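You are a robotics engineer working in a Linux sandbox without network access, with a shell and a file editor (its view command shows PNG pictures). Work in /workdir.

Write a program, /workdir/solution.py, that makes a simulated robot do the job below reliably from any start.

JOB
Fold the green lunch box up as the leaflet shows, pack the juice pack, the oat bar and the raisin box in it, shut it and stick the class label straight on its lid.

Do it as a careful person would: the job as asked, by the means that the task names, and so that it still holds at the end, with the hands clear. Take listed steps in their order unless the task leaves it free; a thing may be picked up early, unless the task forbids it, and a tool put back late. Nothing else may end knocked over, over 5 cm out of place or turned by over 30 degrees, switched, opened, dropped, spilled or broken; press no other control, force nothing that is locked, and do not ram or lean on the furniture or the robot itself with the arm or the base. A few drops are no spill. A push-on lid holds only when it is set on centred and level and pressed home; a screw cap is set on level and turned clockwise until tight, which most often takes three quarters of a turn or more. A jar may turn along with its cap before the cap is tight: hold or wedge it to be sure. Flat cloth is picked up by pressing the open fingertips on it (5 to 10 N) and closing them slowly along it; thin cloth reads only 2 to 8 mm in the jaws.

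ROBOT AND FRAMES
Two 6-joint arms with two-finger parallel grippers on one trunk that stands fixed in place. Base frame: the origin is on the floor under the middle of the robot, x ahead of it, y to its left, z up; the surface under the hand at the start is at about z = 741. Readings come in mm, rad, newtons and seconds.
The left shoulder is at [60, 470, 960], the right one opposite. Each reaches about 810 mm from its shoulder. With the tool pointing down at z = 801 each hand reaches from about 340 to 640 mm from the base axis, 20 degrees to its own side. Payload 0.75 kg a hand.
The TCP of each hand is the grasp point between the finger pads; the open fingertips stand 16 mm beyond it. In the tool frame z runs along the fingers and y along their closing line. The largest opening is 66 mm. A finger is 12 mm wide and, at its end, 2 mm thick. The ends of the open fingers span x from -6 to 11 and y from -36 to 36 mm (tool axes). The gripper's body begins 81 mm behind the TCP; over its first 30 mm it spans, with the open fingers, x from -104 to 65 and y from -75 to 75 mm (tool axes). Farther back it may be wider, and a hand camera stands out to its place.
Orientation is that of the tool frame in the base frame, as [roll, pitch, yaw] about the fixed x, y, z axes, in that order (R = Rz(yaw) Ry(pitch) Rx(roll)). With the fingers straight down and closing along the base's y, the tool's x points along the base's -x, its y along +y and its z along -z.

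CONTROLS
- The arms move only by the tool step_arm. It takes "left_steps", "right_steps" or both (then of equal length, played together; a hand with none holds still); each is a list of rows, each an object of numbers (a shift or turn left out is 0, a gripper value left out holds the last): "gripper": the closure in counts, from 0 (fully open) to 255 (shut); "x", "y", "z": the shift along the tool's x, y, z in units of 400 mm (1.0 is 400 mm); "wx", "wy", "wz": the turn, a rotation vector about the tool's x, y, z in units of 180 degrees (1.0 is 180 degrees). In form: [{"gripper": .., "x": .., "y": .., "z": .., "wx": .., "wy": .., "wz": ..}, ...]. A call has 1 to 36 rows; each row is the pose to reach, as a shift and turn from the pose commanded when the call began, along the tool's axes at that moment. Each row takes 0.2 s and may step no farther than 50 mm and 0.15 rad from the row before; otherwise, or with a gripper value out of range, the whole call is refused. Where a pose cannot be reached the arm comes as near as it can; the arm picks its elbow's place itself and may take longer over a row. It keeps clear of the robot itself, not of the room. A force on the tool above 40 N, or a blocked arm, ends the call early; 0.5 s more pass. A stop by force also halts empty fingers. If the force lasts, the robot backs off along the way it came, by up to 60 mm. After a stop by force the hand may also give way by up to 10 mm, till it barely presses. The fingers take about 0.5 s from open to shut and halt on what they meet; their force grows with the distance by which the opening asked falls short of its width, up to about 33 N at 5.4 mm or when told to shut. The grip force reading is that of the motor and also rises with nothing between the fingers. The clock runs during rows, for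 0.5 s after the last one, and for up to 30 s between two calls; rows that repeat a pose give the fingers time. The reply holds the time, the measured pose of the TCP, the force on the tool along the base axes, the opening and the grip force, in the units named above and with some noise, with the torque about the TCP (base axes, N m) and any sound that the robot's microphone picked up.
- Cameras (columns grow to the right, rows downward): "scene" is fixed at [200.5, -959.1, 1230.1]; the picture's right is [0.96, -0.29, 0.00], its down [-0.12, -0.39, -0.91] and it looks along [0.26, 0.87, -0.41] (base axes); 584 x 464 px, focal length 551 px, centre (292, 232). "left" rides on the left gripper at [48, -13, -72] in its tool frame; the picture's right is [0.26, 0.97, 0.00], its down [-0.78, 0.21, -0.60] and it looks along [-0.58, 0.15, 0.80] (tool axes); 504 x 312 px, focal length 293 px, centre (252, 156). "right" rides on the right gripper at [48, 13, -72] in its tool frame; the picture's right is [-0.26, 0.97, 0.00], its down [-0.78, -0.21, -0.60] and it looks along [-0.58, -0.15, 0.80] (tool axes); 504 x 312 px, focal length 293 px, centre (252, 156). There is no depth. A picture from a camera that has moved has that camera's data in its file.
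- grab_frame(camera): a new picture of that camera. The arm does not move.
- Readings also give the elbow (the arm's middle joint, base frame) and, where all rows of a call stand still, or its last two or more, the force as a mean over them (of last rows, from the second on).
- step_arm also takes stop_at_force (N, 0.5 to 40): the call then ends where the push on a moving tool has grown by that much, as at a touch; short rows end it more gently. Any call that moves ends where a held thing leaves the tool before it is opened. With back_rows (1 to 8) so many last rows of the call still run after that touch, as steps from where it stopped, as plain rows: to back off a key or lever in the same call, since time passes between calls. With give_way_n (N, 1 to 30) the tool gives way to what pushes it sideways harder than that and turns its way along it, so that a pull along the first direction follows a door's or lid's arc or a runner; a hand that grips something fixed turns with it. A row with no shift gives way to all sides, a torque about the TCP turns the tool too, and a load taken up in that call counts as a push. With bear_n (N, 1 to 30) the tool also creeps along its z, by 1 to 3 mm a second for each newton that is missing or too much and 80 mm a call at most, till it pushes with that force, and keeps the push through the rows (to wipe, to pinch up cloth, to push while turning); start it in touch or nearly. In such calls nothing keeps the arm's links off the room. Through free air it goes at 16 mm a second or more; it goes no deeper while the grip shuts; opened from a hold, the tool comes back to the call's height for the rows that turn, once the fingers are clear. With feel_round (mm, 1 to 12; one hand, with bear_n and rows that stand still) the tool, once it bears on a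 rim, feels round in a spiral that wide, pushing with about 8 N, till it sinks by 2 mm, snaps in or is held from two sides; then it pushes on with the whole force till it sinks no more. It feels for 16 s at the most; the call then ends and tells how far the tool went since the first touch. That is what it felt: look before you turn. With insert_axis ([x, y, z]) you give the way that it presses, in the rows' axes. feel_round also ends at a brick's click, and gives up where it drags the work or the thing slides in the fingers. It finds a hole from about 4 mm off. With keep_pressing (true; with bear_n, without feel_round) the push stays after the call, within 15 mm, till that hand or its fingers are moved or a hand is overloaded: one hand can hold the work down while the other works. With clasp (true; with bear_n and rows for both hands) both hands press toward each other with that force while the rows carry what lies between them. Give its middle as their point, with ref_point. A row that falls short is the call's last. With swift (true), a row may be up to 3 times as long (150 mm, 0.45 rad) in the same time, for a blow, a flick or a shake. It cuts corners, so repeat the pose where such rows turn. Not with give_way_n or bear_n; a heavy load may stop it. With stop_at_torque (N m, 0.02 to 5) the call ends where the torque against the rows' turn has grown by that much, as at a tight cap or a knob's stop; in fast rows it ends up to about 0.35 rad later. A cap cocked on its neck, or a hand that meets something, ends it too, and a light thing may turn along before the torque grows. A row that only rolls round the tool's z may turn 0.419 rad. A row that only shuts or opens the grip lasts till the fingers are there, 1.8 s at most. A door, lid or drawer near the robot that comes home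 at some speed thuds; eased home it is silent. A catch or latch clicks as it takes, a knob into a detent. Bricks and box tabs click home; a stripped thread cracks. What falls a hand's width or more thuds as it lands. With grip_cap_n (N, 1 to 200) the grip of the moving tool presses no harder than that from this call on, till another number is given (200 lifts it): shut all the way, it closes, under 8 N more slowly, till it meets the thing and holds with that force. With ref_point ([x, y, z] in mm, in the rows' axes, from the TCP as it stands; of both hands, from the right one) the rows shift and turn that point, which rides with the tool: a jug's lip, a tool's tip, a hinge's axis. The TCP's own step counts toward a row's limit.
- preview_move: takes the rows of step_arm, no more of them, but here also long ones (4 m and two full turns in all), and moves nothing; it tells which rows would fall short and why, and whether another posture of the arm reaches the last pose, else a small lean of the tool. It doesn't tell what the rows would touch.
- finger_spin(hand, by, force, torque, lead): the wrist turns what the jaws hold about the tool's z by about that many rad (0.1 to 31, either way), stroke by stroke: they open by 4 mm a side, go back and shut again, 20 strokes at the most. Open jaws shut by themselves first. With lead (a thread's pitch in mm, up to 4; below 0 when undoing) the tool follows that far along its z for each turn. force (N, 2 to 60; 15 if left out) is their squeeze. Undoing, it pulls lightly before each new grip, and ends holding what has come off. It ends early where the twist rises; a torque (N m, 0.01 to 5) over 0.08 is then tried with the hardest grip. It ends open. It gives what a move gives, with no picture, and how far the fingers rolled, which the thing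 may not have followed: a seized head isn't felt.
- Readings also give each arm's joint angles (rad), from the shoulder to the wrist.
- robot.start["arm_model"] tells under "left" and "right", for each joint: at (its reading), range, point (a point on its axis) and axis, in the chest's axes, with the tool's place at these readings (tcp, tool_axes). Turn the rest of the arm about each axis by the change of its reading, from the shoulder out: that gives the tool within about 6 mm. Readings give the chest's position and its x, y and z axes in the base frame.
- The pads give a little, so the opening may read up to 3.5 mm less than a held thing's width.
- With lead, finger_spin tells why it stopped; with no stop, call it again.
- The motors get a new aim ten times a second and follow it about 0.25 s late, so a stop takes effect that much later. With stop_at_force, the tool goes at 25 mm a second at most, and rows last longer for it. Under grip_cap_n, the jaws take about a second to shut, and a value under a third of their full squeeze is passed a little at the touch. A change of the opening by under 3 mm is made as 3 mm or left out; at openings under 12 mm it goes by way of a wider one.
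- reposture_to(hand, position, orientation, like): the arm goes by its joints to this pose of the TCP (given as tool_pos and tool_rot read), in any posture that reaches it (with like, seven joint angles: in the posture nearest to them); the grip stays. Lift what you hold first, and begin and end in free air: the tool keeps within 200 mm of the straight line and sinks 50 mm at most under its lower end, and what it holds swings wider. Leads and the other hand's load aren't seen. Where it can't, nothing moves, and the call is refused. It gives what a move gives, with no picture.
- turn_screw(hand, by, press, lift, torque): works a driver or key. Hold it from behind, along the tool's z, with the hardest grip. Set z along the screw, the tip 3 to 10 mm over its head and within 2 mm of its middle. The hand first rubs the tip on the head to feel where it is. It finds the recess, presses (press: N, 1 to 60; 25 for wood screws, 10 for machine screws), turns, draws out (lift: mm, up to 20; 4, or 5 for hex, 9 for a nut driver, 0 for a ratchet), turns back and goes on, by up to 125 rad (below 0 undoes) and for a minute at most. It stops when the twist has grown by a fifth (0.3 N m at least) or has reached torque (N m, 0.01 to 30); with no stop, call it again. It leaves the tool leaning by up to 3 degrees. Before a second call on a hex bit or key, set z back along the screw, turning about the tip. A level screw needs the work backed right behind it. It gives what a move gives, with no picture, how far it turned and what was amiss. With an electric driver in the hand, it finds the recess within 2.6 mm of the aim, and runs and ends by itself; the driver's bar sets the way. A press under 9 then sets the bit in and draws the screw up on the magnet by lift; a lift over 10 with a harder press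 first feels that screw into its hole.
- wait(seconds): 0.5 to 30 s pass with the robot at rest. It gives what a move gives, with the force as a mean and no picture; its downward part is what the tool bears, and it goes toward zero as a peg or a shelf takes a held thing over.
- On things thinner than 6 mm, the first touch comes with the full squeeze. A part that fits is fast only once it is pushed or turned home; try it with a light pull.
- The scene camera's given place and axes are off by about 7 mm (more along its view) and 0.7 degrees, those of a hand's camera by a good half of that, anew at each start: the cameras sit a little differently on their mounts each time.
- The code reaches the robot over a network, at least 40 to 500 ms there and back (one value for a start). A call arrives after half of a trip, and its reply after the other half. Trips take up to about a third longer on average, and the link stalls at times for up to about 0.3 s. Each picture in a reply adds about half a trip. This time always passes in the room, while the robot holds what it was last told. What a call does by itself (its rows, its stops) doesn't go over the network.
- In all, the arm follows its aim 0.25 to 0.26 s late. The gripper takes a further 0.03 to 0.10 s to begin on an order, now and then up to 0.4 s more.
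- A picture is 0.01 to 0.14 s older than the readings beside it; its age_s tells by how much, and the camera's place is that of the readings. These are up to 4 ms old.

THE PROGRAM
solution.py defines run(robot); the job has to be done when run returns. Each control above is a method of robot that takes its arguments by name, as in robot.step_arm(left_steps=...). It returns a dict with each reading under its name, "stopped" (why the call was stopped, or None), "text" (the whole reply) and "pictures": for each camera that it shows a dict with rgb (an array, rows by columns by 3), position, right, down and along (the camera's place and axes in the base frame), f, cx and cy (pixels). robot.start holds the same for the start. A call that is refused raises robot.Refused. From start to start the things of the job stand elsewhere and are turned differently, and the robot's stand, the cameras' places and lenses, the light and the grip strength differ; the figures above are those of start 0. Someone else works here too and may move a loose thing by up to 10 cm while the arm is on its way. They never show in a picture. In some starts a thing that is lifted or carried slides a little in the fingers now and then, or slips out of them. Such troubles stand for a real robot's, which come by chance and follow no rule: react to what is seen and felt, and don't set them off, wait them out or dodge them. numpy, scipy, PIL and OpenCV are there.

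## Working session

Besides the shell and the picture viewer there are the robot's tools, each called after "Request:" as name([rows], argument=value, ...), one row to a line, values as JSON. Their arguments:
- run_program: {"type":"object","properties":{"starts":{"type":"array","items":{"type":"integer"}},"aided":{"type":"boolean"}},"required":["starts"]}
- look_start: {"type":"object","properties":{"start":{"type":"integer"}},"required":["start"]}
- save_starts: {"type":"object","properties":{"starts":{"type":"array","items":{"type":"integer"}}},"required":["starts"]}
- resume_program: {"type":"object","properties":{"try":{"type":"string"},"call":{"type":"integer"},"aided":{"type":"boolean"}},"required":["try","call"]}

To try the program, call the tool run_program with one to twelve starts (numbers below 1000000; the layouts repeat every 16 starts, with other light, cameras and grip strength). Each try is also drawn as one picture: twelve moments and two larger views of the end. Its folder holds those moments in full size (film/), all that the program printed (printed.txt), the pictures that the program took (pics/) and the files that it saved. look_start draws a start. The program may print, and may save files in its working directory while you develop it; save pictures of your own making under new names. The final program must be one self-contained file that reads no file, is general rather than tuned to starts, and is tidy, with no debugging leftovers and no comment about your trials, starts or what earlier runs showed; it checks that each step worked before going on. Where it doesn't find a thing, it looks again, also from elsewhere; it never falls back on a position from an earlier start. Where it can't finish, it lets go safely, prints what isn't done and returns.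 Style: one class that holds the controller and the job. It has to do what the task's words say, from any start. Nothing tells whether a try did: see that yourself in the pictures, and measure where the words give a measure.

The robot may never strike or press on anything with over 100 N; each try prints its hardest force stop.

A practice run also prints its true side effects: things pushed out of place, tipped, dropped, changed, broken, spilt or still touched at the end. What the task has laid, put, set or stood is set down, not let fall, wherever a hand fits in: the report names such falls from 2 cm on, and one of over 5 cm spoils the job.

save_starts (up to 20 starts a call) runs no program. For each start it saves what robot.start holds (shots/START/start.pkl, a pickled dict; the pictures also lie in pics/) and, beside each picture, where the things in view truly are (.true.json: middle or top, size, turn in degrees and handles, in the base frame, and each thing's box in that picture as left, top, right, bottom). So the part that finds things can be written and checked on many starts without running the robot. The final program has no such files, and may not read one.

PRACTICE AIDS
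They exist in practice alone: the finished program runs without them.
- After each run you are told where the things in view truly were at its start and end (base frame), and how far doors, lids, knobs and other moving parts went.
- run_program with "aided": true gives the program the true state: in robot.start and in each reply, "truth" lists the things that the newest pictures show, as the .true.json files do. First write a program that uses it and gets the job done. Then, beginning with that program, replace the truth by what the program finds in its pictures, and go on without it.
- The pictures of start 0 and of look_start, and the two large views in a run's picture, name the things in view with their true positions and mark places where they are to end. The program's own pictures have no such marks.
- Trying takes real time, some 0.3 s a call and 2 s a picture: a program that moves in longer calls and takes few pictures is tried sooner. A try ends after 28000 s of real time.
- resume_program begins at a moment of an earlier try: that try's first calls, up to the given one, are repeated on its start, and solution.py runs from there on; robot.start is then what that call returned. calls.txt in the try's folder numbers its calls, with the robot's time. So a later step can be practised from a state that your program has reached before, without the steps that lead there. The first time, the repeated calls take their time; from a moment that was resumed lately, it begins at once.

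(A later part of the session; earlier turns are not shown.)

Request:
resume_program(try="055_start12", call=197, aided=true)

```text
start 12: the program ran to its end; ended at 536 s after 73 calls; force stops 0; side effects: none; picture: runs/057_start12/film.png
truly, at the start (base frame, mm): green lunch box middle [413.0, 209.0, 737.0], turned -55.0 degrees; juice pack middle [436.0, -248.0, 750.0], turned -49.0 degrees; green lunch box inside top [416.0, 212.0, 738.0], turned -55.0 degrees; oat bar middle [576.0, -106.0, 744.0], turned 146.0 degrees; raisin box middle [448.0, -85.0, 744.0], turned 93.0 degrees; class label middle [435.0, 546.0, 811.0], turned -91.0 degrees; green lunch box left back ear middle [410.0, 353.0, 737.0], turned to 0.0 degrees (shut 90.0, open 0.0); green lunch box back wall middle [480.0, 257.0, 737.0], turned to -0.0 degrees (shut 90.0, open 0.0); green lunch box left outer wall middle [339.0, 313.0, 737.0], turned to -0.0 degrees (shut 90.0, open 0.0); green lunch box left wall top middle [320.0, 340.0, 737.0], turned to 0.0 degrees (shut 90.0, open 0.0); green lunch box left lid wing middle [484.0, 393.0, 737.0], turned to 0.0 degrees (shut 90.0, open 0.0); green lunch box lid middle [547.0, 305.0, 737.0], turned to -0.0 degrees (shut 90.0, open 0.0); green lunch box right front ear middle [415.0, 65.0, 737.0], turned to -0.0 degrees (shut 90.0, open 0.0); green lunch box left inner wall middle [302.0, 365.0, 737.0], turned to 0.0 degrees (shut 90.0, open 0.0); green lunch box left front ear middle [277.0, 259.0, 737.0], turned to -0.0 degrees (shut 90.0, open 0.0); green lunch box front wall middle [345.0, 161.0, 737.0], turned to 0.0 degrees (shut 90.0, open 0.0)
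truly, at the end (base frame, mm): green lunch box middle [318.0, 110.0, 787.0], turned -104.0 degrees; juice pack middle [436.0, -248.0, 750.0], turned -49.0 degrees; green lunch box inside top [321.0, 110.0, 784.0], turned -104.0 degrees; oat bar middle [576.0, -106.0, 744.0], turned 146.0 degrees; raisin box middle [448.0, -86.0, 744.0], turned 96.0 degrees; class label middle [435.0, 546.0, 811.0], turned -91.0 degrees; green lunch box left front ear middle [357.0, 202.0, 834.0], turned to 81.5 degrees (shut 90.0, open 0.0); green lunch box left inner wall middle [399.0, 194.0, 811.0], turned to 72.6 degrees (shut 90.0, open 0.0); green lunch box left wall top middle [397.0, 223.0, 808.0], turned to 34.9 degrees (shut 90.0, open 0.0); green lunch box left outer wall middle [368.0, 215.0, 797.0], turned to 58.5 degrees (shut 90.0, open 0.0); green lunch box left back ear middle [389.0, 196.0, 760.0], turned to 77.0 degrees (shut 90.0, open 0.0); green lunch box front wall middle [322.0, 109.0, 853.0], turned to 78.1 degrees (shut 90.0, open 0.0); green lunch box left lid wing middle [471.0, 184.0, 744.0], turned to -6.7 degrees (shut 90.0, open 0.0); green lunch box back wall middle [366.0, 99.0, 737.0], turned to 67.6 degrees (shut 90.0, open 0.0); green lunch box lid middle [444.0, 79.0, 746.0], turned to 10.4 degrees (shut 90.0, open 0.0); green lunch box tuck flap middle [519.0, 60.0, 760.0], turned to 0.0 degrees (shut 90.0, open 0.0)
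truly, parts that move: green lunch box left back ear turns from 90 (shut) to 0 (open) degrees: 0 at the start, 0 to 104.3 on the way, 77 at the end; green lunch box back wall turns from 90 (shut) to 0 (open) degrees: -0 at the start, -0 to 81.1 on the way, 67.6 at the end; green lunch box left outer wall turns from 90 (shut) to 0 (open) degrees: -0 at the start, -0 to 92.6 on the way, 58.5 at the end; green lunch box left wall top turns from 90 (shut) to 0 (open) degrees: 0 at the start, 0 to 63.8 on the way, 34.9 at the end; green lunch box left lid wing turns from 90 (shut) to 0 (open) degrees: 0 at the start, -11.1 to 0 on the way, -6.7 at the end; green lunch box lid turns from 90 (shut) to 0 (open) degrees: -0 at the start, -0 to 13.4 on the way, 10.4 at the end; green lunch box right front ear turns from 90 (shut) to 0 (open) degrees: -0 at the start, -1.2 to -0 on the way, -1.1 at the end; green lunch box left inner wall turns from 90 (shut) to 0 (open) degrees: 0 at the start, 0 to 122.6 on the way, 72.6 at the end
```

```bash
cd /workdir; dev/o.sh
```

```text
# 057_start12
begin 199 lid_legs [] left left 40 1 40
   now fr=78 ba=72 li=13 lfe=81 lbe=77 lo=52 lw=-7
== MARK lid 206 t 406.9 cpu 2
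begin 208 side_legs ['left'] left 22 -1 4
== MARK ready 208 t 413.4 cpu 2
grip 212 w1.8 box [-5. -0.] 1 0 fr=77.2 ba=70.0 lfe=82.1 lbe=79.2 lo=66.0 lt=3.8 li=3.6 [-0. -0. -5.]
curl 214 w1.8 box [-6.  1.] 0 0 fr=76.3 ba=68.8 lfe=93.5 lbe=93.7 lo=91.2 lt=23.0 li=25.1 [-7. -5.  2.]
slack 216 w15.8 box [-4.  1.] 0 0 fr=76.2 ba=68.7 lfe=98.7 lbe=100.0 lo=92.3 lt=45.4 li=23.6 [-7. -6.  5.]
slack 218 w32.5 box [-2.  1.] 0 0 fr=76.4 ba=68.9 lfe=100.7 lbe=104.3 lo=92.6 lt=57.1 li=28.4 [4. 5. 1.]
swap 220 w66.0 box [ 3. -7.] 1 0 fr=76.4 ba=68.8 lfe=88.5 lbe=91.7 lo=86.9 lt=62.6 li=37.1 [3. 4. 1.]
push 222 w46.5 box [-3. -7.] 1 0 fr=76.4 ba=69.1 lfe=94.3 lbe=97.1 lo=90.4 lt=53.9 li=60.7 [-3. -5.  5.]
push 224 w41.5 box [-4. -7.] 1 0 fr=76.4 ba=69.2 lfe=96.0 lbe=97.8 lo=91.6 lt=46.7 li=80.9 [-3. -3.  5.]
  ! 225 stopped in row 2 (left hand): the held thing left the tool
push 227 w33.0 box [-2. -7.] 1 0 fr=76.4 ba=69.3 lfe=89.1 lbe=89.0 lo=88.8 lt=37.0 li=103.6 [-3. -3.  4.]
squeeze 229 w26.8 box [-2. -6.] 0 0 fr=76.4 ba=69.5 lfe=89.3 lbe=89.2 lo=89.4 lt=33.8 li=112.1 [ 2. -5. 20.]
== MARK squeezed 229 t 444.9 cpu 3
wait 231 w26.5 box [-1. -5.] 0 0 fr=76.4 ba=70.4 lfe=89.3 lbe=89.2 lo=89.4 lt=33.6 li=112.6 [ 1. -5. 18.]
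wait 233 w26.0 box [-1. -5.] 0 0 fr=76.4 ba=71.4 lfe=89.3 lbe=89.3 lo=89.4 lt=34.3 li=112.9 [ 1. -4. 18.]
wait 235 w24.0 box [-1. -5.] 0 0 fr=76.4 ba=72.5 lfe=89.4 lbe=89.3 lo=89.5 lt=36.0 li=113.7 [-2. -7. 18.]
wait 237 w22.0 box [-1. -5.] 0 0 fr=76.6 ba=74.0 lfe=89.3 lbe=89.3 lo=89.5 lt=38.6 li=114.2 [-1. -6. 18.]
wait 239 w19.5 box [-1. -5.] -1 0 fr=77.1 ba=75.7 lfe=89.4 lbe=89.4 lo=89.6 lt=42.2 li=114.8 [-1. -6. 19.]
wait 241 w15.5 box [-1. -4.] -1 0 fr=78.3 ba=77.8 lfe=89.4 lbe=89.5 lo=89.8 lt=48.5 li=116.9 [-1. -3. 15.]
wait 243 w8.5 box [ 0. -4.] 0 0 fr=79.8 ba=79.8 lfe=90.0 lbe=90.0 lo=90.5 lt=55.9 li=122.5 [-2. -1. 12.]
== MARK closed 243 t 487.2 cpu 3
ease 245 w13.0 box [-2. -4.] 0 0 fr=80.0 ba=79.9 lfe=89.9 lbe=89.9 lo=90.4 lt=51.5 li=120.7 [-5. -4.  3.]
lean 248 w10.8 box [ 0. -5.] 0 0 fr=80.8 ba=80.7 lfe=90.0 lbe=90.0 lo=90.4 lt=61.1 li=118.5 [-2.  1. 13.]
ease 251 w12.8 box [-1. -4.] 0 2 fr=80.3 ba=80.3 lfe=89.9 lbe=89.9 lo=90.4 lt=52.7 li=120.4 [ 4.  6. -5.]
lean 254 w10.8 box [ 3. -2.] 1 1 fr=80.9 ba=80.9 lfe=90.0 lbe=90.0 lo=90.4 lt=62.7 li=117.0 [-2. -2. 11.]
ease 257 w13.0 box [-1. -2.] -1 2 fr=80.5 ba=80.5 lfe=89.9 lbe=89.9 lo=90.4 lt=53.1 li=120.2 [ 3.  6. -5.]
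lean 260 w10.8 box [ 3. -0.] 1 1 fr=81.1 ba=81.1 lfe=90.0 lbe=90.0 lo=90.4 lt=63.8 li=116.0 [-1. -0. 10.]
ease 263 w12.8 box [0. 1.] -1 2 fr=80.6 ba=80.6 lfe=89.9 lbe=89.9 lo=90.4 lt=53.9 li=120.1 [ 5.  6. -6.]
lean 266 w10.5 box [1. 1.] 1 1 fr=81.0 ba=81.0 lfe=90.0 lbe=90.0 lo=90.5 lt=63.4 li=116.3 [-3. -1.  9.]
left 270 w36.5 box [  7. -50.] -1 68 fr=78.1 ba=67.6 lfe=81.5 lbe=77.0 lo=58.5 lt=34.9 li=72.6 [ 2.  2. -4.]
== MARK end 270 t 535.1 cpu 4
```

```bash
cd /workdir; for r in 053 054; do cat runs/${r}*/out.txt | grep -v '^obs' | cut -c1-150 | head -24; sed -n '/^def test/,$p' runs/${r}*/solution.py; done; grep -h "^begin" runs/047*/out.txt | head
```

```text
start 207 w8.0 box [-2.  6.] 0 1 fr=81.0 ba=-0.0 lfe=89.9 lbe=15.0 lo=90.4 lt=59.3 li=120.3 [0. 1. 4.]
lean75 10 210 w8.0 box [2. 2.] -1 15 fr=81.0 ba=2.6 lfe=89.9 lbe=15.0 lo=90.4 lt=59.4 li=120.2 [-0.  2.  6.]
lean60 20 213 w8.0 box [-1. -1.] -2 29 fr=81.1 ba=4.6 lfe=89.9 lbe=24.1 lo=90.4 lt=59.4 li=120.2 [0. 2. 3.]
lean50 25 216 w8.0 box [-8. -3.] -2 38 fr=81.1 ba=5.6 lfe=89.9 lbe=29.7 lo=90.4 lt=59.4 li=120.2 [0. 3. 3.]
wait 219 w8.0 box [-9. -4.] -2 38 fr=81.1 ba=5.6 lfe=89.9 lbe=29.7 lo=90.4 lt=59.5 li=120.1 [-0.  2.  4.]
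wait 222 w8.0 box [-10.  -3.] -2 38 fr=81.1 ba=5.6 lfe=89.9 lbe=29.6 lo=90.4 lt=59.6 li=120.0 [0. 2. 4.]
lean58 25 225 w8.0 box [-4. -4.] -2 31 fr=81.1 ba=5.6 lfe=89.9 lbe=26.2 lo=90.4 lt=59.8 li=119.8 [-0. -1. -4.]
lean66 25 228 w8.0 box [ 2. -2.] -1 23 fr=81.1 ba=4.7 lfe=89.9 lbe=21.7 lo=90.4 lt=60.4 li=119.3 [ 0. -0. -1.]
lean74 25 231 w8.0 box [ 4. -4.] -1 16 fr=81.1 ba=2.8 lfe=89.9 lbe=15.4 lo=90.4 lt=60.8 li=118.9 [1. 0. 2.]
lean82 25 234 w8.0 box [ 7. -3.] -1 9 fr=81.2 ba=1.2 lfe=89.9 lbe=15.4 lo=90.3 lt=61.5 li=118.2 [-1. -6. 17.]
lean90 15 237 w8.0 box [2. 1.] 0 0 fr=81.2 ba=0.0 lfe=89.8 lbe=15.4 lo=90.3 lt=61.4 li=118.3 [ 2. -2.  2.]
lean100 8 240 w9.8 box [0. 5.] -1 1 fr=81.5 ba=0.0 lfe=90.0 lbe=15.4 lo=90.5 lt=65.7 li=114.2 [-1.  1.  2.]
lean106 8 243 w14.0 box [1. 5.] -1 1 fr=81.7 ba=0.0 lfe=90.0 lbe=15.4 lo=90.5 lt=68.1 li=111.9 [-4. -4.  9.]
back 246 w8.0 box [-2.  5.] 0 1 fr=81.7 ba=-0.0 lfe=89.9 lbe=15.4 lo=90.4 lt=58.1 li=121.4 [ 5.  6. -5.]
open 249 w66.0 box [1. 3.] 1 0 fr=77.8 ba=-0.0 lfe=77.0 lbe=15.2 lo=51.3 lt=42.1 li=72.3 [ 1.  0. -4.]
== MARK end 249 t 465.6 cpu 2
def test(j):
    def at(p,l,w,f=0): return j.across('left outer',-6,-1,0,j.footing())(vec(*p),l,w,f)
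    def out(l,h=25):
        # outer fingertip on the outer wall at height h, inner pad on the top inner corner
        w=(vec(-8.3,61)-vec(1.5,h))@polar(1,l+90)
        return at((1.5+3,h),l,w,OUTER)[0],0
    st(j,'start')
    for l,p in ((75,10),(60,20),(50,25)):
        mv(j,[out(l,17)],dwell=5,push=p); st(j,'lean%d %d'%(l,p))
    for i in range(2):
        j.reply=j.robot.wait(seconds=5); st(j,'wait')
    for l,p in ((58,25),(66,25),(74,25),(82,25),(90,15),(100,8),(106,8)):
        mv(j,[out(l,17)] if l<90 else [at((-1,15),l,0)],dwell=15,push=p); st(j,'lean%d %d'%(l,p))
    mv(j,[at((-1,15),90,0)],dwell=3); st(j,'back')
    mv(j,[at((-3.4,15),90,0),at((-3.4,15),90,66),at((-3.4,130),90,66)],dwell=2); st(j,'open')
start 207 w8.0 box [-2.  6.] 0 1 fr=81.0 ba=-0.0 lfe=89.9 lbe=15.0 lo=90.4 lt=59.3 li=120.3 [0. 1. 4.]
ease 209 w14.0 box [-2.  5.] 0 1 fr=81.1 ba=0.0 lfe=89.5 lbe=15.0 lo=89.8 lt=60.0 li=112.7 [-1.  0. -6.]
leanz22 212 w11.5 box [0. 7.] 0 0 fr=82.0 ba=0.1 lfe=90.0 lbe=15.0 lo=90.5 lt=73.9 li=106.4 [-3. -2.  8.]
ease 215 w13.5 box [2. 7.] 0 0 fr=82.1 ba=-0.0 lfe=90.0 lbe=15.0 lo=89.8 lt=69.8 li=109.1 [ 5.  6. -4.]
  ! 217 heard: click, click
leanz24 218 w11.5 box [1. 7.] 0 0 fr=83.0 ba=0.0 lfe=90.0 lbe=15.0 lo=90.5 lt=80.5 li=100.0 [-2.  0. 16.]
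ease 221 w14.5 box [4. 8.] 0 0 fr=87.1 ba=0.0 lfe=90.0 lbe=15.0 lo=89.6 lt=79.1 li=100.1 [ 4.  6. -4.]
leanz24 224 w11.2 box [3. 9.] 0 0 fr=87.4 ba=0.0 lfe=90.0 lbe=15.0 lo=90.5 lt=86.1 li=94.5 [ 1.  2. 15.]
ease 227 w14.2 box [4. 9.] 0 0 fr=87.5 ba=0.0 lfe=90.0 lbe=15.0 lo=89.5 lt=84.7 li=94.6 [ 4.  5. -4.]
leanz24 230 w11.5 box [ 2. 10.] 0 0 fr=87.8 ba=0.0 lfe=90.0 lbe=15.0 lo=90.5 lt=92.9 li=87.6 [-4. -1. 13.]
ease 233 w14.5 box [ 4. 10.] 0 0 fr=87.8 ba=0.0 lfe=90.0 lbe=15.0 lo=89.5 lt=91.6 li=87.7 [ 4.  6. -4.]
leanz25 236 w11.2 box [ 2. 12.] 0 0 fr=87.8 ba=0.0 lfe=90.0 lbe=15.0 lo=90.5 lt=93.9 li=86.6 [-1.  1. 17.]
ease 239 w14.2 box [ 3. 13.] 0 0 fr=87.8 ba=0.0 lfe=90.0 lbe=15.0 lo=89.5 lt=92.6 li=86.7 [ 4.  6. -5.]
leanz25 242 w11.2 box [ 0. 15.] 0 0 fr=87.9 ba=0.0 lfe=90.0 lbe=15.0 lo=90.5 lt=94.0 li=86.6 [-2.  1. 14.]
open 246 w66.0 box [ 1. 15.] 0 0 fr=87.9 ba=0.0 lfe=90.0 lbe=15.0 lo=89.5 lt=92.7 li=86.6 [-0. -0. -5.]
== MARK end 246 t 478.2 cpu 2
def test(j):
    def at(p,l,w,f=0): return j.across('left outer',-6,-1,0,j.footing())(vec(*p),l,w,f)
    def z(): return 'z%.0f'%(apply(inv(j.footing())@j.tool(),TIP)[2])
    st(j,'start')
    for i in range(6):
        mv(j,[at((-5,18),90,14)],dwell=1); st(j,'ease',cam=False)
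        mv(j,[at((-3,18),90,0)],dwell=2)
        mv(j,[at((-3,18),102,0)],swing=0.7,dwell=15,push=14); st(j,'lean'+z(),cam=False)
        mv(j,[at((-5,18),102,18)],dwell=1)
    mv(j,[at((-3.4,15),90,66),at((-3.4,130),90,66)],dwell=2); st(j,'open')
```

```bash
cd /workdir; cat /tmp/t.py - > /tmp/a.py <<'E'
def test(j):
    def at(p,l,w,pitch=22): return j.across('left outer',4,-1,-pitch,j.footing())(vec(*p),l,w)
    def s(t): st(j,t+' z%.0f'%(apply(inv(j.footing())@j.tool(),TIP)[2]),cam=False)
    s('start')
    mv(j,[at((-3,30),90,14)],dwell=1); s('ease')
    mv(j,[at((-3,30),90,0)],dwell=2); s('shut')
    mv(j,[at((-3,30),90,0)],dwell=5,push=26); s('push')
    for i in range(3): j.reply=j.robot.wait(seconds=5); s('wait')
    mv(j,[at((-3,30),110,0)],swing=0.7,push=26); s('lean')
    for i in range(3): j.reply=j.robot.wait(seconds=5); s('wait')
    mv(j,[at((-5,30),110,26)],dwell=1)
    mv(j,[at((-3,44),90,13)],dwell=1); s('ease')
    mv(j,[at((-3,44),90,0)],dwell=2); s('shut')
    mv(j,[at((-3,44),90,0)],dwell=3,push=20); s('push')
    mv(j,[at((-3,44),105,0)],swing=0.5,push=20); s('lean')
    mv(j,[at((-3,44),120,0)],swing=0.5,push=20); s('lean')
    mv(j,[at((-5,44),120,24)],dwell=1)
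    mv(j,[at((-3,10),90,14)],dwell=1); s('ease')
    mv(j,[at((-3,10),90,0)],dwell=2); s('shut')
    mv(j,[at((-3,10),90,0)],dwell=3,push=20); s('push')
    mv(j,[at((-3,10),102,0)],swing=0.4,push=20); s('lean')
E
python dev/build.py 057 closed < /tmp/a.py
```

```text
resume 057_start12 243
```

Request:
resume_program(try="057_start12", call=243, aided=true)

```text
start 12: the program ran to its end; ended at 579 s after 44 calls; force stops 0; side effects: lunch box left side is still touched; lunch box left inner is still touched; lunch box lid is still touched; picture: runs/058_start12/film.png
truly, at the start (base frame, mm): green lunch box middle [413.0, 209.0, 737.0], turned -55.0 degrees; juice pack middle [436.0, -248.0, 750.0], turned -49.0 degrees; green lunch box inside top [416.0, 212.0, 738.0], turned -55.0 degrees; oat bar middle [576.0, -106.0, 744.0], turned 146.0 degrees; raisin box middle [448.0, -85.0, 744.0], turned 93.0 degrees; class label middle [435.0, 546.0, 811.0], turned -91.0 degrees; green lunch box left back ear middle [410.0, 353.0, 737.0], turned to 0.0 degrees (shut 90.0, open 0.0); green lunch box back wall middle [480.0, 257.0, 737.0], turned to -0.0 degrees (shut 90.0, open 0.0); green lunch box left outer wall middle [339.0, 313.0, 737.0], turned to -0.0 degrees (shut 90.0, open 0.0); green lunch box left wall top middle [320.0, 340.0, 737.0], turned to 0.0 degrees (shut 90.0, open 0.0); green lunch box left lid wing middle [484.0, 393.0, 737.0], turned to 0.0 degrees (shut 90.0, open 0.0); green lunch box lid middle [547.0, 305.0, 737.0], turned to -0.0 degrees (shut 90.0, open 0.0); green lunch box right front ear middle [415.0, 65.0, 737.0], turned to -0.0 degrees (shut 90.0, open 0.0); green lunch box left inner wall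 middle [302.0, 365.0, 737.0], turned to 0.0 degrees (shut 90.0, open 0.0); green lunch box left front ear middle [277.0, 259.0, 737.0], turned to -0.0 degrees (shut 90.0, open 0.0); green lunch box front wall middle [345.0, 161.0, 737.0], turned to 0.0 degrees (shut 90.0, open 0.0)
truly, at the end (base frame, mm): green lunch box middle [367.0, 105.0, 737.0], turned -102.0 degrees; juice pack middle [436.0, -248.0, 750.0], turned -49.0 degrees; green lunch box inside top [371.0, 104.0, 738.0], turned -102.0 degrees; oat bar middle [576.0, -106.0, 744.0], turned 146.0 degrees; raisin box middle [448.0, -86.0, 744.0], turned 96.0 degrees; class label middle [435.0, 546.0, 811.0], turned -91.0 degrees; green lunch box left inner wall middle [386.0, 194.0, 769.0], turned to 116.1 degrees (shut 90.0, open 0.0); green lunch box left outer wall middle [388.0, 201.0, 766.0], turned to 90.5 degrees (shut 90.0, open 0.0); green lunch box left back ear middle [421.0, 190.0, 768.0], turned to 90.0 degrees (shut 90.0, open 0.0); green lunch box left front ear middle [353.0, 205.0, 768.0], turned to 90.0 degrees (shut 90.0, open 0.0); green lunch box back wall middle [424.0, 92.0, 766.0], turned to 81.0 degrees (shut 90.0, open 0.0); green lunch box front wall middle [310.0, 117.0, 765.0], turned to 81.0 degrees (shut 90.0, open 0.0); green lunch box lid middle [432.0, 91.0, 846.0], turned to 5.3 degrees (shut 90.0, open 0.0); green lunch box tuck flap middle [436.0, 89.0, 924.0], turned to 0.0 degrees (shut 90.0, open 0.0); green lunch box right back ear middle [399.0, -24.0, 764.0], turned to -1.2 degrees (shut 90.0, open 0.0); green lunch box right front ear middle [284.0, 2.0, 764.0], turned to -1.1 degrees (shut 90.0, open 0.0)
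truly, parts that move: green lunch box left back ear turns from 90 (shut) to 0 (open) degrees: 0 at the start, 0 to 104.3 on the way, 90 at the end; green lunch box back wall turns from 90 (shut) to 0 (open) degrees: -0 at the start, -0 to 81.2 on the way, 81 at the end; green lunch box left outer wall turns from 90 (shut) to 0 (open) degrees: -0 at the start, -0 to 92.6 on the way, 90.5 at the end; green lunch box left wall top turns from 90 (shut) to 0 (open) degrees: 0 at the start, 0 to 63.3 on the way, 63.3 at the end; green lunch box left lid wing turns from 90 (shut) to 0 (open) degrees: 0 at the start, -6.8 to 0 on the way, -6.8 at the end; green lunch box lid turns from 90 (shut) to 0 (open) degrees: -0 at the start, -0 to 13.4 on the way, 5.3 at the end; green lunch box right front ear turns from 90 (shut) to 0 (open) degrees: -0 at the start, -1.2 to -0 on the way, -1.1 at the end; green lunch box left inner wall turns from 90 (shut) to 0 (open) degrees: 0 at the start, 0 to 123.1 on the way, 116.1 at the end
```

```bash
cd /workdir; dev/o.sh
```

```text
# 058_start12
start z33 244 w8.5 box [-0. -3.] 0 0 fr=79.9 ba=79.9 lfe=90.0 lbe=90.0 lo=90.5 lt=56.4 li=122.3 [-2. -1. 11.]
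ease z41 246 w12.5 box [-4. -7.] 0 3 fr=80.0 ba=80.0 lfe=89.9 lbe=89.9 lo=90.4 lt=51.1 li=120.7 [ 2.  5. -6.]
shut z41 248 w8.0 box [-1. -8.] 0 4 fr=80.2 ba=80.2 lfe=89.9 lbe=89.9 lo=90.5 lt=51.1 li=122.0 [ 4.  5. -0.]
push z31 250 w8.0 box [ -4. -12.] 0 0 fr=80.4 ba=80.3 lfe=89.9 lbe=89.9 lo=90.4 lt=58.6 li=120.9 [-0. -1. 13.]
wait z32 252 w8.0 box [ -4. -12.] 0 0 fr=80.6 ba=80.5 lfe=89.9 lbe=89.9 lo=90.4 lt=59.0 li=120.5 [ 0. -3. 14.]
wait z32 254 w8.0 box [ -4. -12.] 0 0 fr=80.7 ba=80.6 lfe=89.9 lbe=89.9 lo=90.4 lt=59.3 li=120.2 [-0. -2. 14.]
wait z32 256 w8.0 box [ -4. -12.] 0 0 fr=80.8 ba=80.6 lfe=89.9 lbe=89.9 lo=90.4 lt=59.4 li=120.1 [-0. -1. 14.]
lean z30 258 w15.2 box [ -2. -10.] 0 0 fr=81.2 ba=81.0 lfe=90.0 lbe=90.0 lo=90.4 lt=63.3 li=116.3 [-6. -4. 13.]
wait z30 260 w15.2 box [ -2. -10.] 0 0 fr=81.3 ba=81.1 lfe=90.0 lbe=90.0 lo=90.4 lt=63.3 li=116.5 [-6. -4. 11.]
wait z30 262 w15.2 box [ -2. -10.] 0 0 fr=81.3 ba=81.1 lfe=90.0 lbe=90.0 lo=90.4 lt=63.3 li=116.7 [-6. -4. 13.]
wait z30 264 w15.2 box [ -2. -10.] 0 0 fr=81.3 ba=81.1 lfe=90.0 lbe=90.0 lo=90.4 lt=63.3 li=117.0 [-7. -4. 13.]
  ! 266 stopped in row 5 (left hand): the held thing left the tool
ease z52 268 w12.5 box [-4. -8.] 0 3 fr=79.7 ba=79.7 lfe=89.9 lbe=89.9 lo=90.3 lt=63.3 li=120.7 [-1. -2.  2.]
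shut z52 270 w8.0 box [ 0. -5.] 0 2 fr=79.9 ba=79.9 lfe=90.0 lbe=90.0 lo=90.5 lt=63.3 li=122.8 [2. 1. 1.]
push z42 272 w8.0 box [ -6. -12.] 1 2 fr=80.1 ba=80.1 lfe=89.9 lbe=89.9 lo=90.5 lt=63.3 li=121.9 [ 0. -1.  5.]
lean z44 274 w10.5 box [-3. -9.] 1 1 fr=80.8 ba=80.8 lfe=90.0 lbe=90.0 lo=90.4 lt=63.3 li=117.5 [-5. -5.  7.]
lean z43 276 w17.0 box [-0. -7.] 1 1 fr=81.2 ba=81.2 lfe=90.0 lbe=90.0 lo=90.5 lt=63.3 li=115.5 [-7. -4. 10.]
  ! 278 stopped in row 6 (left hand): the held thing left the tool
  ! 279 stopped in row 1 (left hand): the held thing left the tool
ease z24 281 w14.0 box [-2. -3.] 0 0 fr=80.0 ba=79.8 lfe=89.9 lbe=89.9 lo=90.5 lt=63.3 li=121.0 [-0.  2.  6.]
shut z23 283 w8.0 box [-0. -2.] 0 2 fr=80.1 ba=80.0 lfe=89.9 lbe=89.9 lo=90.5 lt=63.3 li=122.4 [-1.  0.  5.]
push z23 285 w8.0 box [-0. -2.] 0 1 fr=80.3 ba=80.2 lfe=89.9 lbe=89.9 lo=90.4 lt=63.3 li=121.3 [-1. -1. 19.]
lean z22 287 w10.8 box [ 0. -1.] 1 0 fr=81.0 ba=81.0 lfe=90.0 lbe=90.0 lo=90.5 lt=63.3 li=116.1 [-8. -9. 19.]
== MARK end 287 t 578.8 cpu 2
```

```bash
cd /workdir; for r in 045 046 047; do echo "# $r"; cat runs/${r}*/out.txt | grep -v '^obs' | cut -c1-150 | head -24; sed -n '/^def test/,$p' runs/${r}*/solution.py; done; sed -n '/def side_legs/,/def heel_legs/p' runs/047*/solution.py; grep -l "top_legs \[" runs/*/out.txt
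```

```text
# 045
cap 202 w8.8 box [-1. -0.] 0 0 fr=81 ba=0 lfe=90 lbe=15 lo=90 lt=59 li=120 [3. 5. 0.]
near 205 w8.8 box [-1. -3.] 1 0 fr=81 ba=0 lfe=90 lbe=15 lo=90 lt=59 li=120 [ 3.  5. -4.]
x238 208 w8.8 box [-1.  3.] 1 0 fr=81 ba=0 lfe=90 lbe=15 lo=90 lt=59 li=120 [ 3.  9. -7.]
x232 211 w9.0 box [-1.  8.] 1 1 fr=81 ba=0 lfe=90 lbe=15 lo=90 lt=60 li=120 [  3.  11. -10.]
x226 214 w9.0 box [ 1. 11.] 1 3 fr=81 ba=1 lfe=90 lbe=15 lo=90 lt=60 li=120 [ 2. 10. -7.]
x220 217 w9.0 box [ 1. 16.] 1 5 fr=82 ba=3 lfe=90 lbe=15 lo=90 lt=60 li=120 [ 2. 10. -5.]
x212 220 w9.0 box [ 1. 24.] 1 5 fr=82 ba=4 lfe=90 lbe=15 lo=90 lt=60 li=120 [ 4. 12. -4.]
home 223 w9.2 box [-4. 13.] 0 0 fr=82 ba=-0 lfe=90 lbe=15 lo=90 lt=60 li=120 [-3. -5. 10.]
== MARK square 223 t 353.9 cpu 1
drag 226 w9.0 box [-4. 13.] 0 0 fr=82 ba=-0 lfe=90 lbe=15 lo=90 lt=60 li=119 [-1. -2. 10.]
hard 229 w8.0 box [-2. 15.] 0 0 fr=82 ba=0 lfe=90 lbe=15 lo=90 lt=60 li=119 [ 0.  0. -7.]
drag 232 w8.0 box [-3. 14.] 0 0 fr=82 ba=0 lfe=90 lbe=15 lo=90 lt=60 li=119 [-0. -3. 29.]
open 235 w45.2 box [-12.  13.] -2 0 fr=82 ba=-0 lfe=89 lbe=15 lo=88 lt=45 li=102 [-1. -1. -5.]
== MARK end 235 t 363.3 cpu 2
def test(j):
    def at(p,l,w,f=0): return j.across('left outer',-6,-1,0,j.footing())(vec(*p),l,w,f)
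    mv(j,[at((-3.4,15),90,0)],dwell=3,grip_cap_n=5); st(j,'cap')
    home=j.state.copy()
    j.state=j.placed((250,215,-89)); mv(j,[at((-3.4,27),90,0)]); st(j,'near')
    for x in (238,232,226,220,212):
        j.state=j.placed((x,215,-89)); mv(j,[at((-3.4,27),90,0)],stride=4,dwell=1); st(j,'x%d'%x)
        if j.robot.truth['front wall']['now']>89: break
    j.state=home; mv(j,[at((-3.4,27),90,0),at((-3.4,15),90,0)]); st(j,'home'); j.mark('square')
    mv(j,[at((-3.4,10),90,0)],stride=2,push=5,dwell=2); st(j,'drag')
    mv(j,[at((-3.4,12),90,0)],dwell=3,grip_cap_n=200); st(j,'hard')
    mv(j,[at((-3.4,8),90,0)],stride=2,push=20,dwell=2); st(j,'drag')
    mv(j,[at((-3.4,12),90,0),at((-3.4,12),90,45)],dwell=2); st(j,'open')
# 046
begin 140 top_legs ['left'] left 92 -1 0 -6
enter 143 w30.0 box [-4. -3.] 1 0 fr=76 ba=-0 lfe=72 lbe=15 lo=41 lt=1 li=0 [-1. -1.  4.]
grip 146 w2.0 box [-4. -3.] 1 0 fr=76 ba=0 lfe=72 lbe=15 lo=41 lt=1 li=0 [ 1. -2.  3.]
lead 149 w2.2 box [-9. -4.] 0 0 fr=72 ba=0 lfe=85 lbe=15 lo=77 lt=83 li=2 [-6. -4.  3.]
lead 152 w2.0 box [-4. -2.] 1 0 fr=72 ba=0 lfe=72 lbe=15 lo=42 lt=44 li=2 [ 4.  6. -4.]
   now fr=72 lfe=72 lbe=15 lo=42 lt=43
== MARK topped 156 t 282.5 cpu 3
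begin 158 side_legs ['left'] left -1 0 -6 152
== MARK ready 158 t 286.3 cpu 3
grip 162 w1.8 box [-3.  2.] 0 0 fr=72 ba=0 lfe=72 lbe=15 lo=43 lt=42 li=1 [0. 0. 2.]
curl 165 w1.8 box [2. 2.] 0 1 fr=72 ba=-0 lfe=84 lbe=15 lo=76 lt=68 li=6 [-7. -5.  2.]
slack 168 w12.5 box [6. 2.] 0 0 fr=72 ba=-0 lfe=85 lbe=15 lo=78 lt=80 li=7 [ 9.  6. -4.]
slack 171 w26.8 box [6. 2.] 0 0 fr=72 ba=-0 lfe=99 lbe=15 lo=84 lt=73 li=19 [5. 5. 2.]
swap 174 w61.8 box [-1.  2.] -1 0 fr=72 ba=0 lfe=100 lbe=15 lo=86 lt=67 li=30 [6. 5. 0.]
push 177 w55.5 box [-4.  1.] -1 0 fr=73 ba=0 lfe=108 lbe=15 lo=91 lt=50 li=58 [5. 4. 1.]
push 180 w50.8 box [-4.  1.] -1 0 fr=74 ba=0 lfe=110 lbe=15 lo=94 lt=37 li=81 [4. 4. 3.]
push 183 w43.8 box [-4.  1.] -1 0 fr=73 ba=-0 lfe=91 lbe=15 lo=89 lt=51 li=85 [2. 3. 5.]
  ! 184 stopped in row 2 (left hand): the held thing left the tool
push 187 w33.8 box [-6.  2.] 0 0 fr=74 ba=0 lfe=89 lbe=15 lo=89 lt=44 li=104 [-1. -3.  3.]
squeeze 190 w18.2 box [-3.  4.] 0 0 fr=75 ba=0 lfe=89 lbe=15 lo=90 lt=48 li=117 [ 1. -2. 14.]
== MARK squeezed 190 t 318.3 cpu 4
leave 193 w35.8 box [-25.  -2.] -3 17 fr=75 ba=-0 lfe=89 lbe=15 lo=88 lt=48 li=90 [-1.  0. -6.]
== MARK end 193 t 321.5 cpu 4
def test(j):
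    j.cheat=True
    top(j,'left',choices(peak=(92,),flip=(1,-1),pitch=(0,),along=(-6,))); j.mark('topped')
    roll(j,'left',choices(flip=(-1,1),pitch=(0,),y=(-6,),curl=(160,152)))
# 047
wait 193 w11.5 box [-2.  5.] 0 1 fr=76.4 ba=-0.0 lfe=89.9 lbe=15.1 lo=90.5 lt=54.9 li=124.3 [ 1. -2. 10.]
wait 196 w8.0 box [-1.  6.] 0 1 fr=78.6 ba=-0.0 lfe=89.9 lbe=15.1 lo=90.4 lt=56.0 li=123.3 [1. 0. 9.]
wait 199 w8.0 box [-1.  6.] 0 1 fr=80.4 ba=-0.0 lfe=89.9 lbe=15.1 lo=90.4 lt=57.6 li=121.9 [0. 2. 4.]
wait 202 w8.0 box [-1.  6.] 0 1 fr=80.9 ba=-0.0 lfe=89.9 lbe=15.1 lo=90.4 lt=58.7 li=120.8 [1. 0. 4.]
wait 205 w8.0 box [-2.  6.] 0 1 fr=81.0 ba=-0.0 lfe=89.9 lbe=15.0 lo=90.4 lt=59.3 li=120.3 [ 0. -0.  4.]
== MARK closed 205 t 403.3 cpu 1
ease 208 w18.2 box [-3.  5.] 0 0 fr=81.0 ba=-0.0 lfe=89.4 lbe=15.0 lo=89.4 lt=59.1 li=108.6 [-4. -5.  1.]
shut 211 w8.0 box [-4.  6.] 0 0 fr=81.1 ba=-0.0 lfe=89.7 lbe=15.0 lo=90.3 lt=63.0 li=116.8 [ 3.  4. -4.]
ease 214 w18.2 box [-3.  5.] 0 0 fr=81.1 ba=-0.0 lfe=89.4 lbe=15.0 lo=89.4 lt=60.1 li=107.5 [-4. -5.  1.]
shut 217 w8.0 box [-4.  6.] 0 0 fr=81.2 ba=0.0 lfe=89.7 lbe=15.0 lo=90.2 lt=63.6 li=116.2 [ 5.  6. -5.]
ease 220 w18.2 box [-4.  6.] 0 0 fr=81.2 ba=-0.0 lfe=89.4 lbe=15.0 lo=89.4 lt=59.8 li=107.8 [-5. -4.  2.]
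shut 223 w8.0 box [-4.  7.] 0 0 fr=81.2 ba=0.0 lfe=89.7 lbe=15.0 lo=90.2 lt=63.8 li=116.0 [ 5.  5. -5.]
cap 226 w8.8 box [-4.  7.] 0 0 fr=81.3 ba=0.0 lfe=89.7 lbe=15.0 lo=90.2 lt=63.7 li=116.0 [ 2.  3. -5.]
drag 229 w9.2 box [-6.  5.] 0 0 fr=81.4 ba=-0.0 lfe=89.7 lbe=15.0 lo=90.1 lt=65.1 li=114.8 [2. 2. 7.]
[-98.6  -5.7   6. ]
open 232 w45.0 box [-17.   6.] -1 0 fr=81.2 ba=-0.0 lfe=88.6 lbe=15.0 lo=86.2 lt=51.9 li=85.8 [-2. -2.  0.]
== MARK end 232 t 423.4 cpu 2
def test(j):
    def at(p,l,w,f=0): return j.across('left outer',-6,-1,0,j.footing())(vec(*p),l,w,f)
    for k in range(5):
        j.reply=j.robot.wait(seconds=(3,5,10,30,30)[k]); st(j,'wait')
    j.mark('closed')
    for k in range(3):
        mv(j,[at((-6,15),90,18)],dwell=1); st(j,'ease')
        mv(j,[at((-1,15),90,0)],dwell=3); st(j,'shut')
    mv(j,[at((-1,15),90,0)],dwell=3,grip_cap_n=4); st(j,'cap')
    mv(j,[at((-1,5),90,0)],stride=2,dwell=3,push=20); st(j,'drag'); print(apply(inv(j.footing())@j.tool(),TIP))
    mv(j,[at((-1,10),90,0),at((-3.4,10),90,45)],dwell=2,grip_cap_n=200); st(j,'open')
    def side_legs(self, side, flip, pitch, y, curl=168):
        """Curls a side wall up by its edge, changes over to one fingertip on its back and pushes it down inside."""
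        names = [f'{side} {part}' for part in ('outer', 'top', 'inner')]
        x, inner = SIDES[side], names[-1]
        keys = through((*map(self.angle, names), 0), (82, curl - 95, 13, 0), (85, 72, 13, 25), (88, 78, 14, 100))
        legs = self.grip_legs(inner, (221 * x, y), 90 - x * (90 + pitch), flip,
                              [self.pose_of(inner, dict(zip(names, key))) for key in keys], keys[:, 3], depth=16)
        at = self.across(names[0], -x * y, flip, x * pitch, self.footing())

        def pushing(angles, lean, opening=None):
            pose = inv(self.footing()) @ self.pose_of(inner, dict(zip(names, angles)))
            spot = apply(pose, vec(207 * x, 0, 0)) - self.panels[names[0]].pivot
            return at(vec(x * spot[0], spot[2]), lean, opening or min(58 * cos(angles[0]) + 7 - x * spot[0], OPEN), INNER)

        del legs['leave']
        legs['swap'] = [pushing((88, 78, 14), 78, 5), pushing((88, 80, 14), 104, 5), pushing((89, 81, 15), 104, 62)]
        legs['push'] = [pushing((90, 85, 27), 96), pushing((90, 85, 40), 90), pushing((90, 85, 55), 90), pushing((90, 85, 71), 90)]
        legs['squeeze'] = [at(vec(-3.4, 15), 90, 0)]
        legs['leave'] = [at(vec(-3.4, height), 90, 36) for height in (15, 110)]
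        return legs

    def heel_legs(self, side, by, peak, flip, lean=0):
runs/046_start12/out.txt
```

```bash
cd /workdir; cat /tmp/t.py - > /tmp/a.py <<'E'
def test(j):
    def at(p,l,w,pitch=22): return j.across('left outer',4,-1,-pitch,j.footing())(vec(*p),l,w)
    def s(t): st(j,t+' z%.0f'%(apply(inv(j.footing())@j.tool(),TIP)[2]),cam=False)
    s('start'); push=0
    for i in range(12):
        for k in range(4):
            f=norm(j.reply['left_contact_force'])
            if f>29: break
            push+=min(32-f,10); mv(j,[at((-3.4,18),90,0)],dwell=3,push=push)
        j.reply=j.robot.wait(seconds=8); s('wait p%d'%push)
        if j.robot.truth['front wall']['now']>85: break
    mv(j,[at((-3.4,25),90,0)],dwell=3); mv(j,[at((-5,25),90,14)],dwell=3); s('ease')
E
python dev/build.py 057 closed < /tmp/a.py
```

```text
resume 057_start12 243
```

Request:
resume_program(try="057_start12", call=243, aided=true)

```text
start 12: the program ran to its end; ended at 610 s after 34 calls; force stops 0; side effects: lunch box left side is still touched; lunch box left inner is still touched; lunch box flap is still touched; picture: runs/059_start12/film.png
truly, at the start (base frame, mm): green lunch box middle [413.0, 209.0, 737.0], turned -55.0 degrees; juice pack middle [436.0, -248.0, 750.0], turned -49.0 degrees; green lunch box inside top [416.0, 212.0, 738.0], turned -55.0 degrees; oat bar middle [576.0, -106.0, 744.0], turned 146.0 degrees; raisin box middle [448.0, -85.0, 744.0], turned 93.0 degrees; class label middle [435.0, 546.0, 811.0], turned -91.0 degrees; green lunch box left back ear middle [410.0, 353.0, 737.0], turned to 0.0 degrees (shut 90.0, open 0.0); green lunch box back wall middle [480.0, 257.0, 737.0], turned to -0.0 degrees (shut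 90.0, open 0.0); green lunch box left outer wall middle [339.0, 313.0, 737.0], turned to -0.0 degrees (shut 90.0, open 0.0); green lunch box left wall top middle [320.0, 340.0, 737.0], turned to 0.0 degrees (shut 90.0, open 0.0); green lunch box left lid wing middle [484.0, 393.0, 737.0], turned to 0.0 degrees (shut 90.0, open 0.0); green lunch box lid middle [547.0, 305.0, 737.0], turned to -0.0 degrees (shut 90.0, open 0.0); green lunch box right front ear middle [415.0, 65.0, 737.0], turned to -0.0 degrees (shut 90.0, open 0.0); green lunch box left inner wall middle [302.0, 365.0, 737.0], turned to 0.0 degrees (shut 90.0, open 0.0); green lunch box left front ear middle [277.0, 259.0, 737.0], turned to -0.0 degrees (shut 90.0, open 0.0); green lunch box front wall middle [345.0, 161.0, 737.0], turned to 0.0 degrees (shut 90.0, open 0.0)
truly, at the end (base frame, mm): green lunch box middle [361.0, 107.0, 740.0], turned -103.0 degrees; juice pack middle [436.0, -248.0, 750.0], turned -49.0 degrees; green lunch box inside top [365.0, 106.0, 741.0], turned -103.0 degrees; oat bar middle [576.0, -106.0, 744.0], turned 146.0 degrees; raisin box middle [448.0, -86.0, 744.0], turned 96.0 degrees; class label middle [435.0, 546.0, 811.0], turned -91.0 degrees; green lunch box left wall top middle [385.0, 200.0, 800.0], turned to 56.3 degrees (shut 90.0, open 0.0); green lunch box left inner wall middle [382.0, 194.0, 774.0], turned to 116.0 degrees (shut 90.0, open 0.0); green lunch box left outer wall middle [384.0, 203.0, 769.0], turned to 90.0 degrees (shut 90.0, open 0.0); green lunch box left back ear middle [418.0, 192.0, 769.0], turned to 89.5 degrees (shut 90.0, open 0.0); green lunch box left front ear middle [349.0, 207.0, 774.0], turned to 89.5 degrees (shut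 90.0, open 0.0); green lunch box left lid wing middle [455.0, 197.0, 846.0], turned to -6.8 degrees (shut 90.0, open 0.0); green lunch box back wall middle [420.0, 94.0, 765.0], turned to 80.5 degrees (shut 90.0, open 0.0); green lunch box front wall middle [306.0, 120.0, 772.0], turned to 80.6 degrees (shut 90.0, open 0.0); green lunch box lid middle [429.0, 92.0, 846.0], turned to 9.9 degrees (shut 90.0, open 0.0); green lunch box tuck flap middle [433.0, 91.0, 923.0], turned to 0.0 degrees (shut 90.0, open 0.0)
truly, parts that move: green lunch box left back ear turns from 90 (shut) to 0 (open) degrees: 0 at the start, 0 to 90 on the way, 89.5 at the end; green lunch box back wall turns from 90 (shut) to 0 (open) degrees: -0 at the start, -0 to 81.5 on the way, 80.5 at the end; green lunch box left outer wall turns from 90 (shut) to 0 (open) degrees: -0 at the start, -0 to 90.5 on the way, 90 at the end; green lunch box left wall top turns from 90 (shut) to 0 (open) degrees: 0 at the start, 0 to 66.5 on the way, 56.3 at the end; green lunch box left lid wing turns from 90 (shut) to 0 (open) degrees: 0 at the start, -6.8 to 0 on the way, -6.8 at the end; green lunch box lid turns from 90 (shut) to 0 (open) degrees: -0 at the start, -0 to 9.9 on the way, 9.9 at the end; green lunch box right front ear turns from 90 (shut) to 0 (open) degrees: -0 at the start, -0 to -0 on the way, -0 at the end; green lunch box left inner wall turns from 90 (shut) to 0 (open) degrees: 0 at the start, 0 to 122.5 on the way, 116 at the end
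```

```bash
cd /workdir; dev/o.sh
```

```text
# 059_start12
start z33 244 w8.5 box [-0. -3.] 0 0 fr=79.9 ba=79.9 lfe=90.0 lbe=90.0 lo=90.5 lt=56.4 li=122.3 [-2. -1. 11.]
wait p35 z33 250 w8.0 box [ 0. -4.] 0 1 fr=80.9 ba=80.8 lfe=89.9 lbe=89.9 lo=90.4 lt=61.2 li=118.5 [-1. -1. 29.]
wait p42 z32 254 w8.2 box [-0. -3.] 0 1 fr=81.2 ba=80.9 lfe=89.8 lbe=89.8 lo=90.3 lt=62.6 li=117.1 [ 0. -0. 34.]
wait p42 z32 256 w8.2 box [-0. -3.] 0 0 fr=81.3 ba=81.1 lfe=89.8 lbe=89.8 lo=90.3 lt=63.0 li=116.7 [-1. -0. 35.]
wait p42 z32 258 w8.2 box [-0. -3.] 0 0 fr=81.4 ba=81.2 lfe=89.8 lbe=89.8 lo=90.2 lt=63.6 li=116.1 [-0. -0. 34.]
wait p42 z31 260 w8.2 box [-0. -3.] 0 0 fr=81.4 ba=81.2 lfe=89.7 lbe=89.7 lo=90.2 lt=64.1 li=115.7 [-0.  0. 35.]
wait p42 z31 262 w8.2 box [-0. -3.] 0 0 fr=81.4 ba=81.3 lfe=89.7 lbe=89.7 lo=90.2 lt=64.6 li=115.2 [-0. -1. 35.]
wait p42 z31 264 w8.2 box [-0. -3.] 0 0 fr=81.5 ba=81.3 lfe=89.7 lbe=89.7 lo=90.1 lt=65.2 li=114.7 [ 0. -1. 34.]
wait p42 z31 266 w8.2 box [-0. -3.] 1 0 fr=81.5 ba=81.3 lfe=89.7 lbe=89.7 lo=90.1 lt=65.5 li=114.3 [ 1.  0. 34.]
wait p42 z31 268 w8.2 box [-0. -3.] 1 0 fr=81.6 ba=81.4 lfe=89.6 lbe=89.6 lo=90.1 lt=65.7 li=114.1 [ 0.  0. 34.]
wait p42 z31 270 w8.2 box [-0. -3.] 1 0 fr=81.7 ba=81.4 lfe=89.6 lbe=89.6 lo=90.1 lt=66.0 li=113.9 [ 1. -1. 34.]
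wait p42 z31 272 w8.2 box [-0. -3.] 1 0 fr=81.7 ba=81.4 lfe=89.6 lbe=89.6 lo=90.1 lt=66.2 li=113.7 [ 0. -1. 34.]
wait p42 z31 274 w8.2 box [-0. -3.] 1 0 fr=81.7 ba=81.4 lfe=89.6 lbe=89.6 lo=90.1 lt=66.5 li=113.4 [ 0. -0. 34.]
ease z36 277 w13.0 box [-0. -7.] 0 4 fr=80.6 ba=80.5 lfe=89.5 lbe=89.5 lo=90.0 lt=56.3 li=116.0 [-3. -4.  1.]
== MARK end 277 t 609.3 cpu 1
```

```bash
cd /workdir; cat dev/ed.py; python - <<'E'
import re
p='/workdir/dev/src/60_fold.py'; s=open(p).read()
s=s.replace("keys = through((66, 4, 4, 0), (88, 17, 15, 0), (85, curl - 102, 17, 0), (85, 56, 24, 165 - curl), (85, 60, 35, 100))",
"keys = through((*map(self.angle, names), 0), (76, curl - 82, 6, 0), (82, 76, 7, 165 - curl), (85, 78, 17, 100))")
s=s.replace("through((outer, top), (72, 20), (70, peak), (70, peak), (outer, rest))","through((outer, top), (72, 20), (70, 70), *[(163 - peak, peak)] * 2, (outer, rest))")
open(p,'w').write(s)
E
cat /tmp/t.py - > /tmp/a.py <<'E'
def test(j):
    j.cheat=True
    top(j,'left',choices(peak=(100,),pitch=(0,12,22),flip=(1,-1),along=(0,-6))); j.mark('topped')
    roll(j,'left',choices(pitch=(22,28),flip=(-1,1),y=(4,)))
E
sed -i 's/pump(j,side,4)/pump(j,side,8)/' /tmp/a.py /tmp/t.py
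python dev/build.py 057 lid < /tmp/a.py; python dev/mock.py 12 | grep -v "^\(grip\|curl\|slack\|swap\|push\|lead\|enter\)"
```

```text
import re,glob
def F(n): return glob.glob(f'/workdir/dev/src/{n}*.py')[0]
def sub(n,a,b):
    s=open(F(n)).read(); assert s.count(a)==1,(s.count(a),a); open(F(n),'w').write(s.replace(a,b))
def put(n,text):
    "replace (or append) whole methods"
    for m in re.split(r'(?m)(?<!@staticmethod\n)^(?=    (?:@staticmethod|def ))',text.strip('\n')+'\n'):
        if not m.strip(): continue
        name=re.search(r'def (\w+)',m).group(1); m=m.rstrip('\n')+'\n\n'
        for f in sorted(glob.glob('/workdir/dev/src/*.py')):
            s=open(f).read(); k=find(name,s)
            if k: open(f,'w').write(s[:k.start()]+m+s[k.end():]); break
        else: open(F(n),'a').write(m)
def find(name,s): return re.search(r'(?ms)^(    @staticmethod\n)?    def %s\(.*?(?=^    (?:@|def |# ----)|^\S|\Z)'%name,s)
def drop(*names):
    for name in names:
        for f in glob.glob('/workdir/dev/src/*.py'):
            s=open(f).read(); k=find(name,s)
            if k: open(f,'w').write(s[:k.start()]+s[k.end():])
if __name__=='__main__':
    import sys
    for name in sys.argv[1:]:
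        for f in glob.glob('/workdir/dev/src/*.py'):
            k=find(name,open(f).read())
            if k: print(k.group(0),end='')
resume 057_start12 206
START 12 cpu 16 pics 0
100 0 -1 0 {'lid': -17, 'flap': -17}
100 12 1 0 {'lid': -6, 'left wing': -5}
100 0 -1 -6 {'front': -2, 'lid': -16, 'flap': -15}
100 12 1 -6 {'lid': -2, 'left wing': 1}
100 12 -1 0 {'lid': -11, 'flap': -11, 'left wing': -5}
100 22 1 0 {'back': -4, 'lid': -23, 'flap': -19, 'left wing': -12}
100 12 -1 -6 {'lid': -14, 'flap': -15, 'left wing': -10}
100 22 1 -6 {'back': 1, 'lid': -18, 'flap': -15, 'left wing': -12}
100 22 -1 0 {'back': -4, 'lid': -32, 'flap': -29, 'left wing': -11}
100 22 -1 -6 {'back': -5, 'lid': -29, 'flap': -25, 'left wing': -5}
    -180     -90      0        90   now r 478 yaw -53
260 .....................+##########++..
310 .....................##########+....
360 .....................#########......
410 .....................########.......
460 .....................+++####........
510 .........................++.........
test:1297 top:1282 begin:1213 begin:812 make_way:882 Setback('there is no room to turn the box')
== MARK end 206 t 0.0 cpu 17
```

```bash
cd /workdir; sed -i 's/pitch=(0,12,22),flip=(1,-1),along=(0,-6)/pitch=(0,-12,-20),flip=(1,-1),along=(0,6)/' /tmp/a.py
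python dev/build.py 057 lid < /tmp/a.py; python dev/mock.py 12 | grep -v "^\(grip\|curl\|slack\|swap\|push\|lead\|enter\)"
```

```text
resume 057_start12 206
START 12 cpu 20 pics 0
100 0 -1 0 {'lid': -17, 'flap': -17}
100 -12 1 0 {'front': -1}
100 0 -1 6 {'lid': -19, 'flap': -18, 'left wing': 0}
100 -12 -1 0 {'front': -8, 'lid': -2}
100 -20 1 0 {'front': -4}
100 -12 -1 6 {'front': -6, 'lid': -6, 'flap': -2}
100 -20 1 6 {'front': -4}
100 -20 -1 0 {'front': -8}
100 -20 -1 6 {'front': -10}
    -180     -90      0        90   now r 478 yaw -53
260 ....................+###########++..
310 ....................###########+....
360 ...................+##########......
410 ...................++########.......
460 .....................+++####........
510 ........................+++.........
test:1297 top:1282 begin:1213 begin:812 make_way:882 Setback('there is no room to turn the box')
== MARK end 206 t 0.0 cpu 21
```

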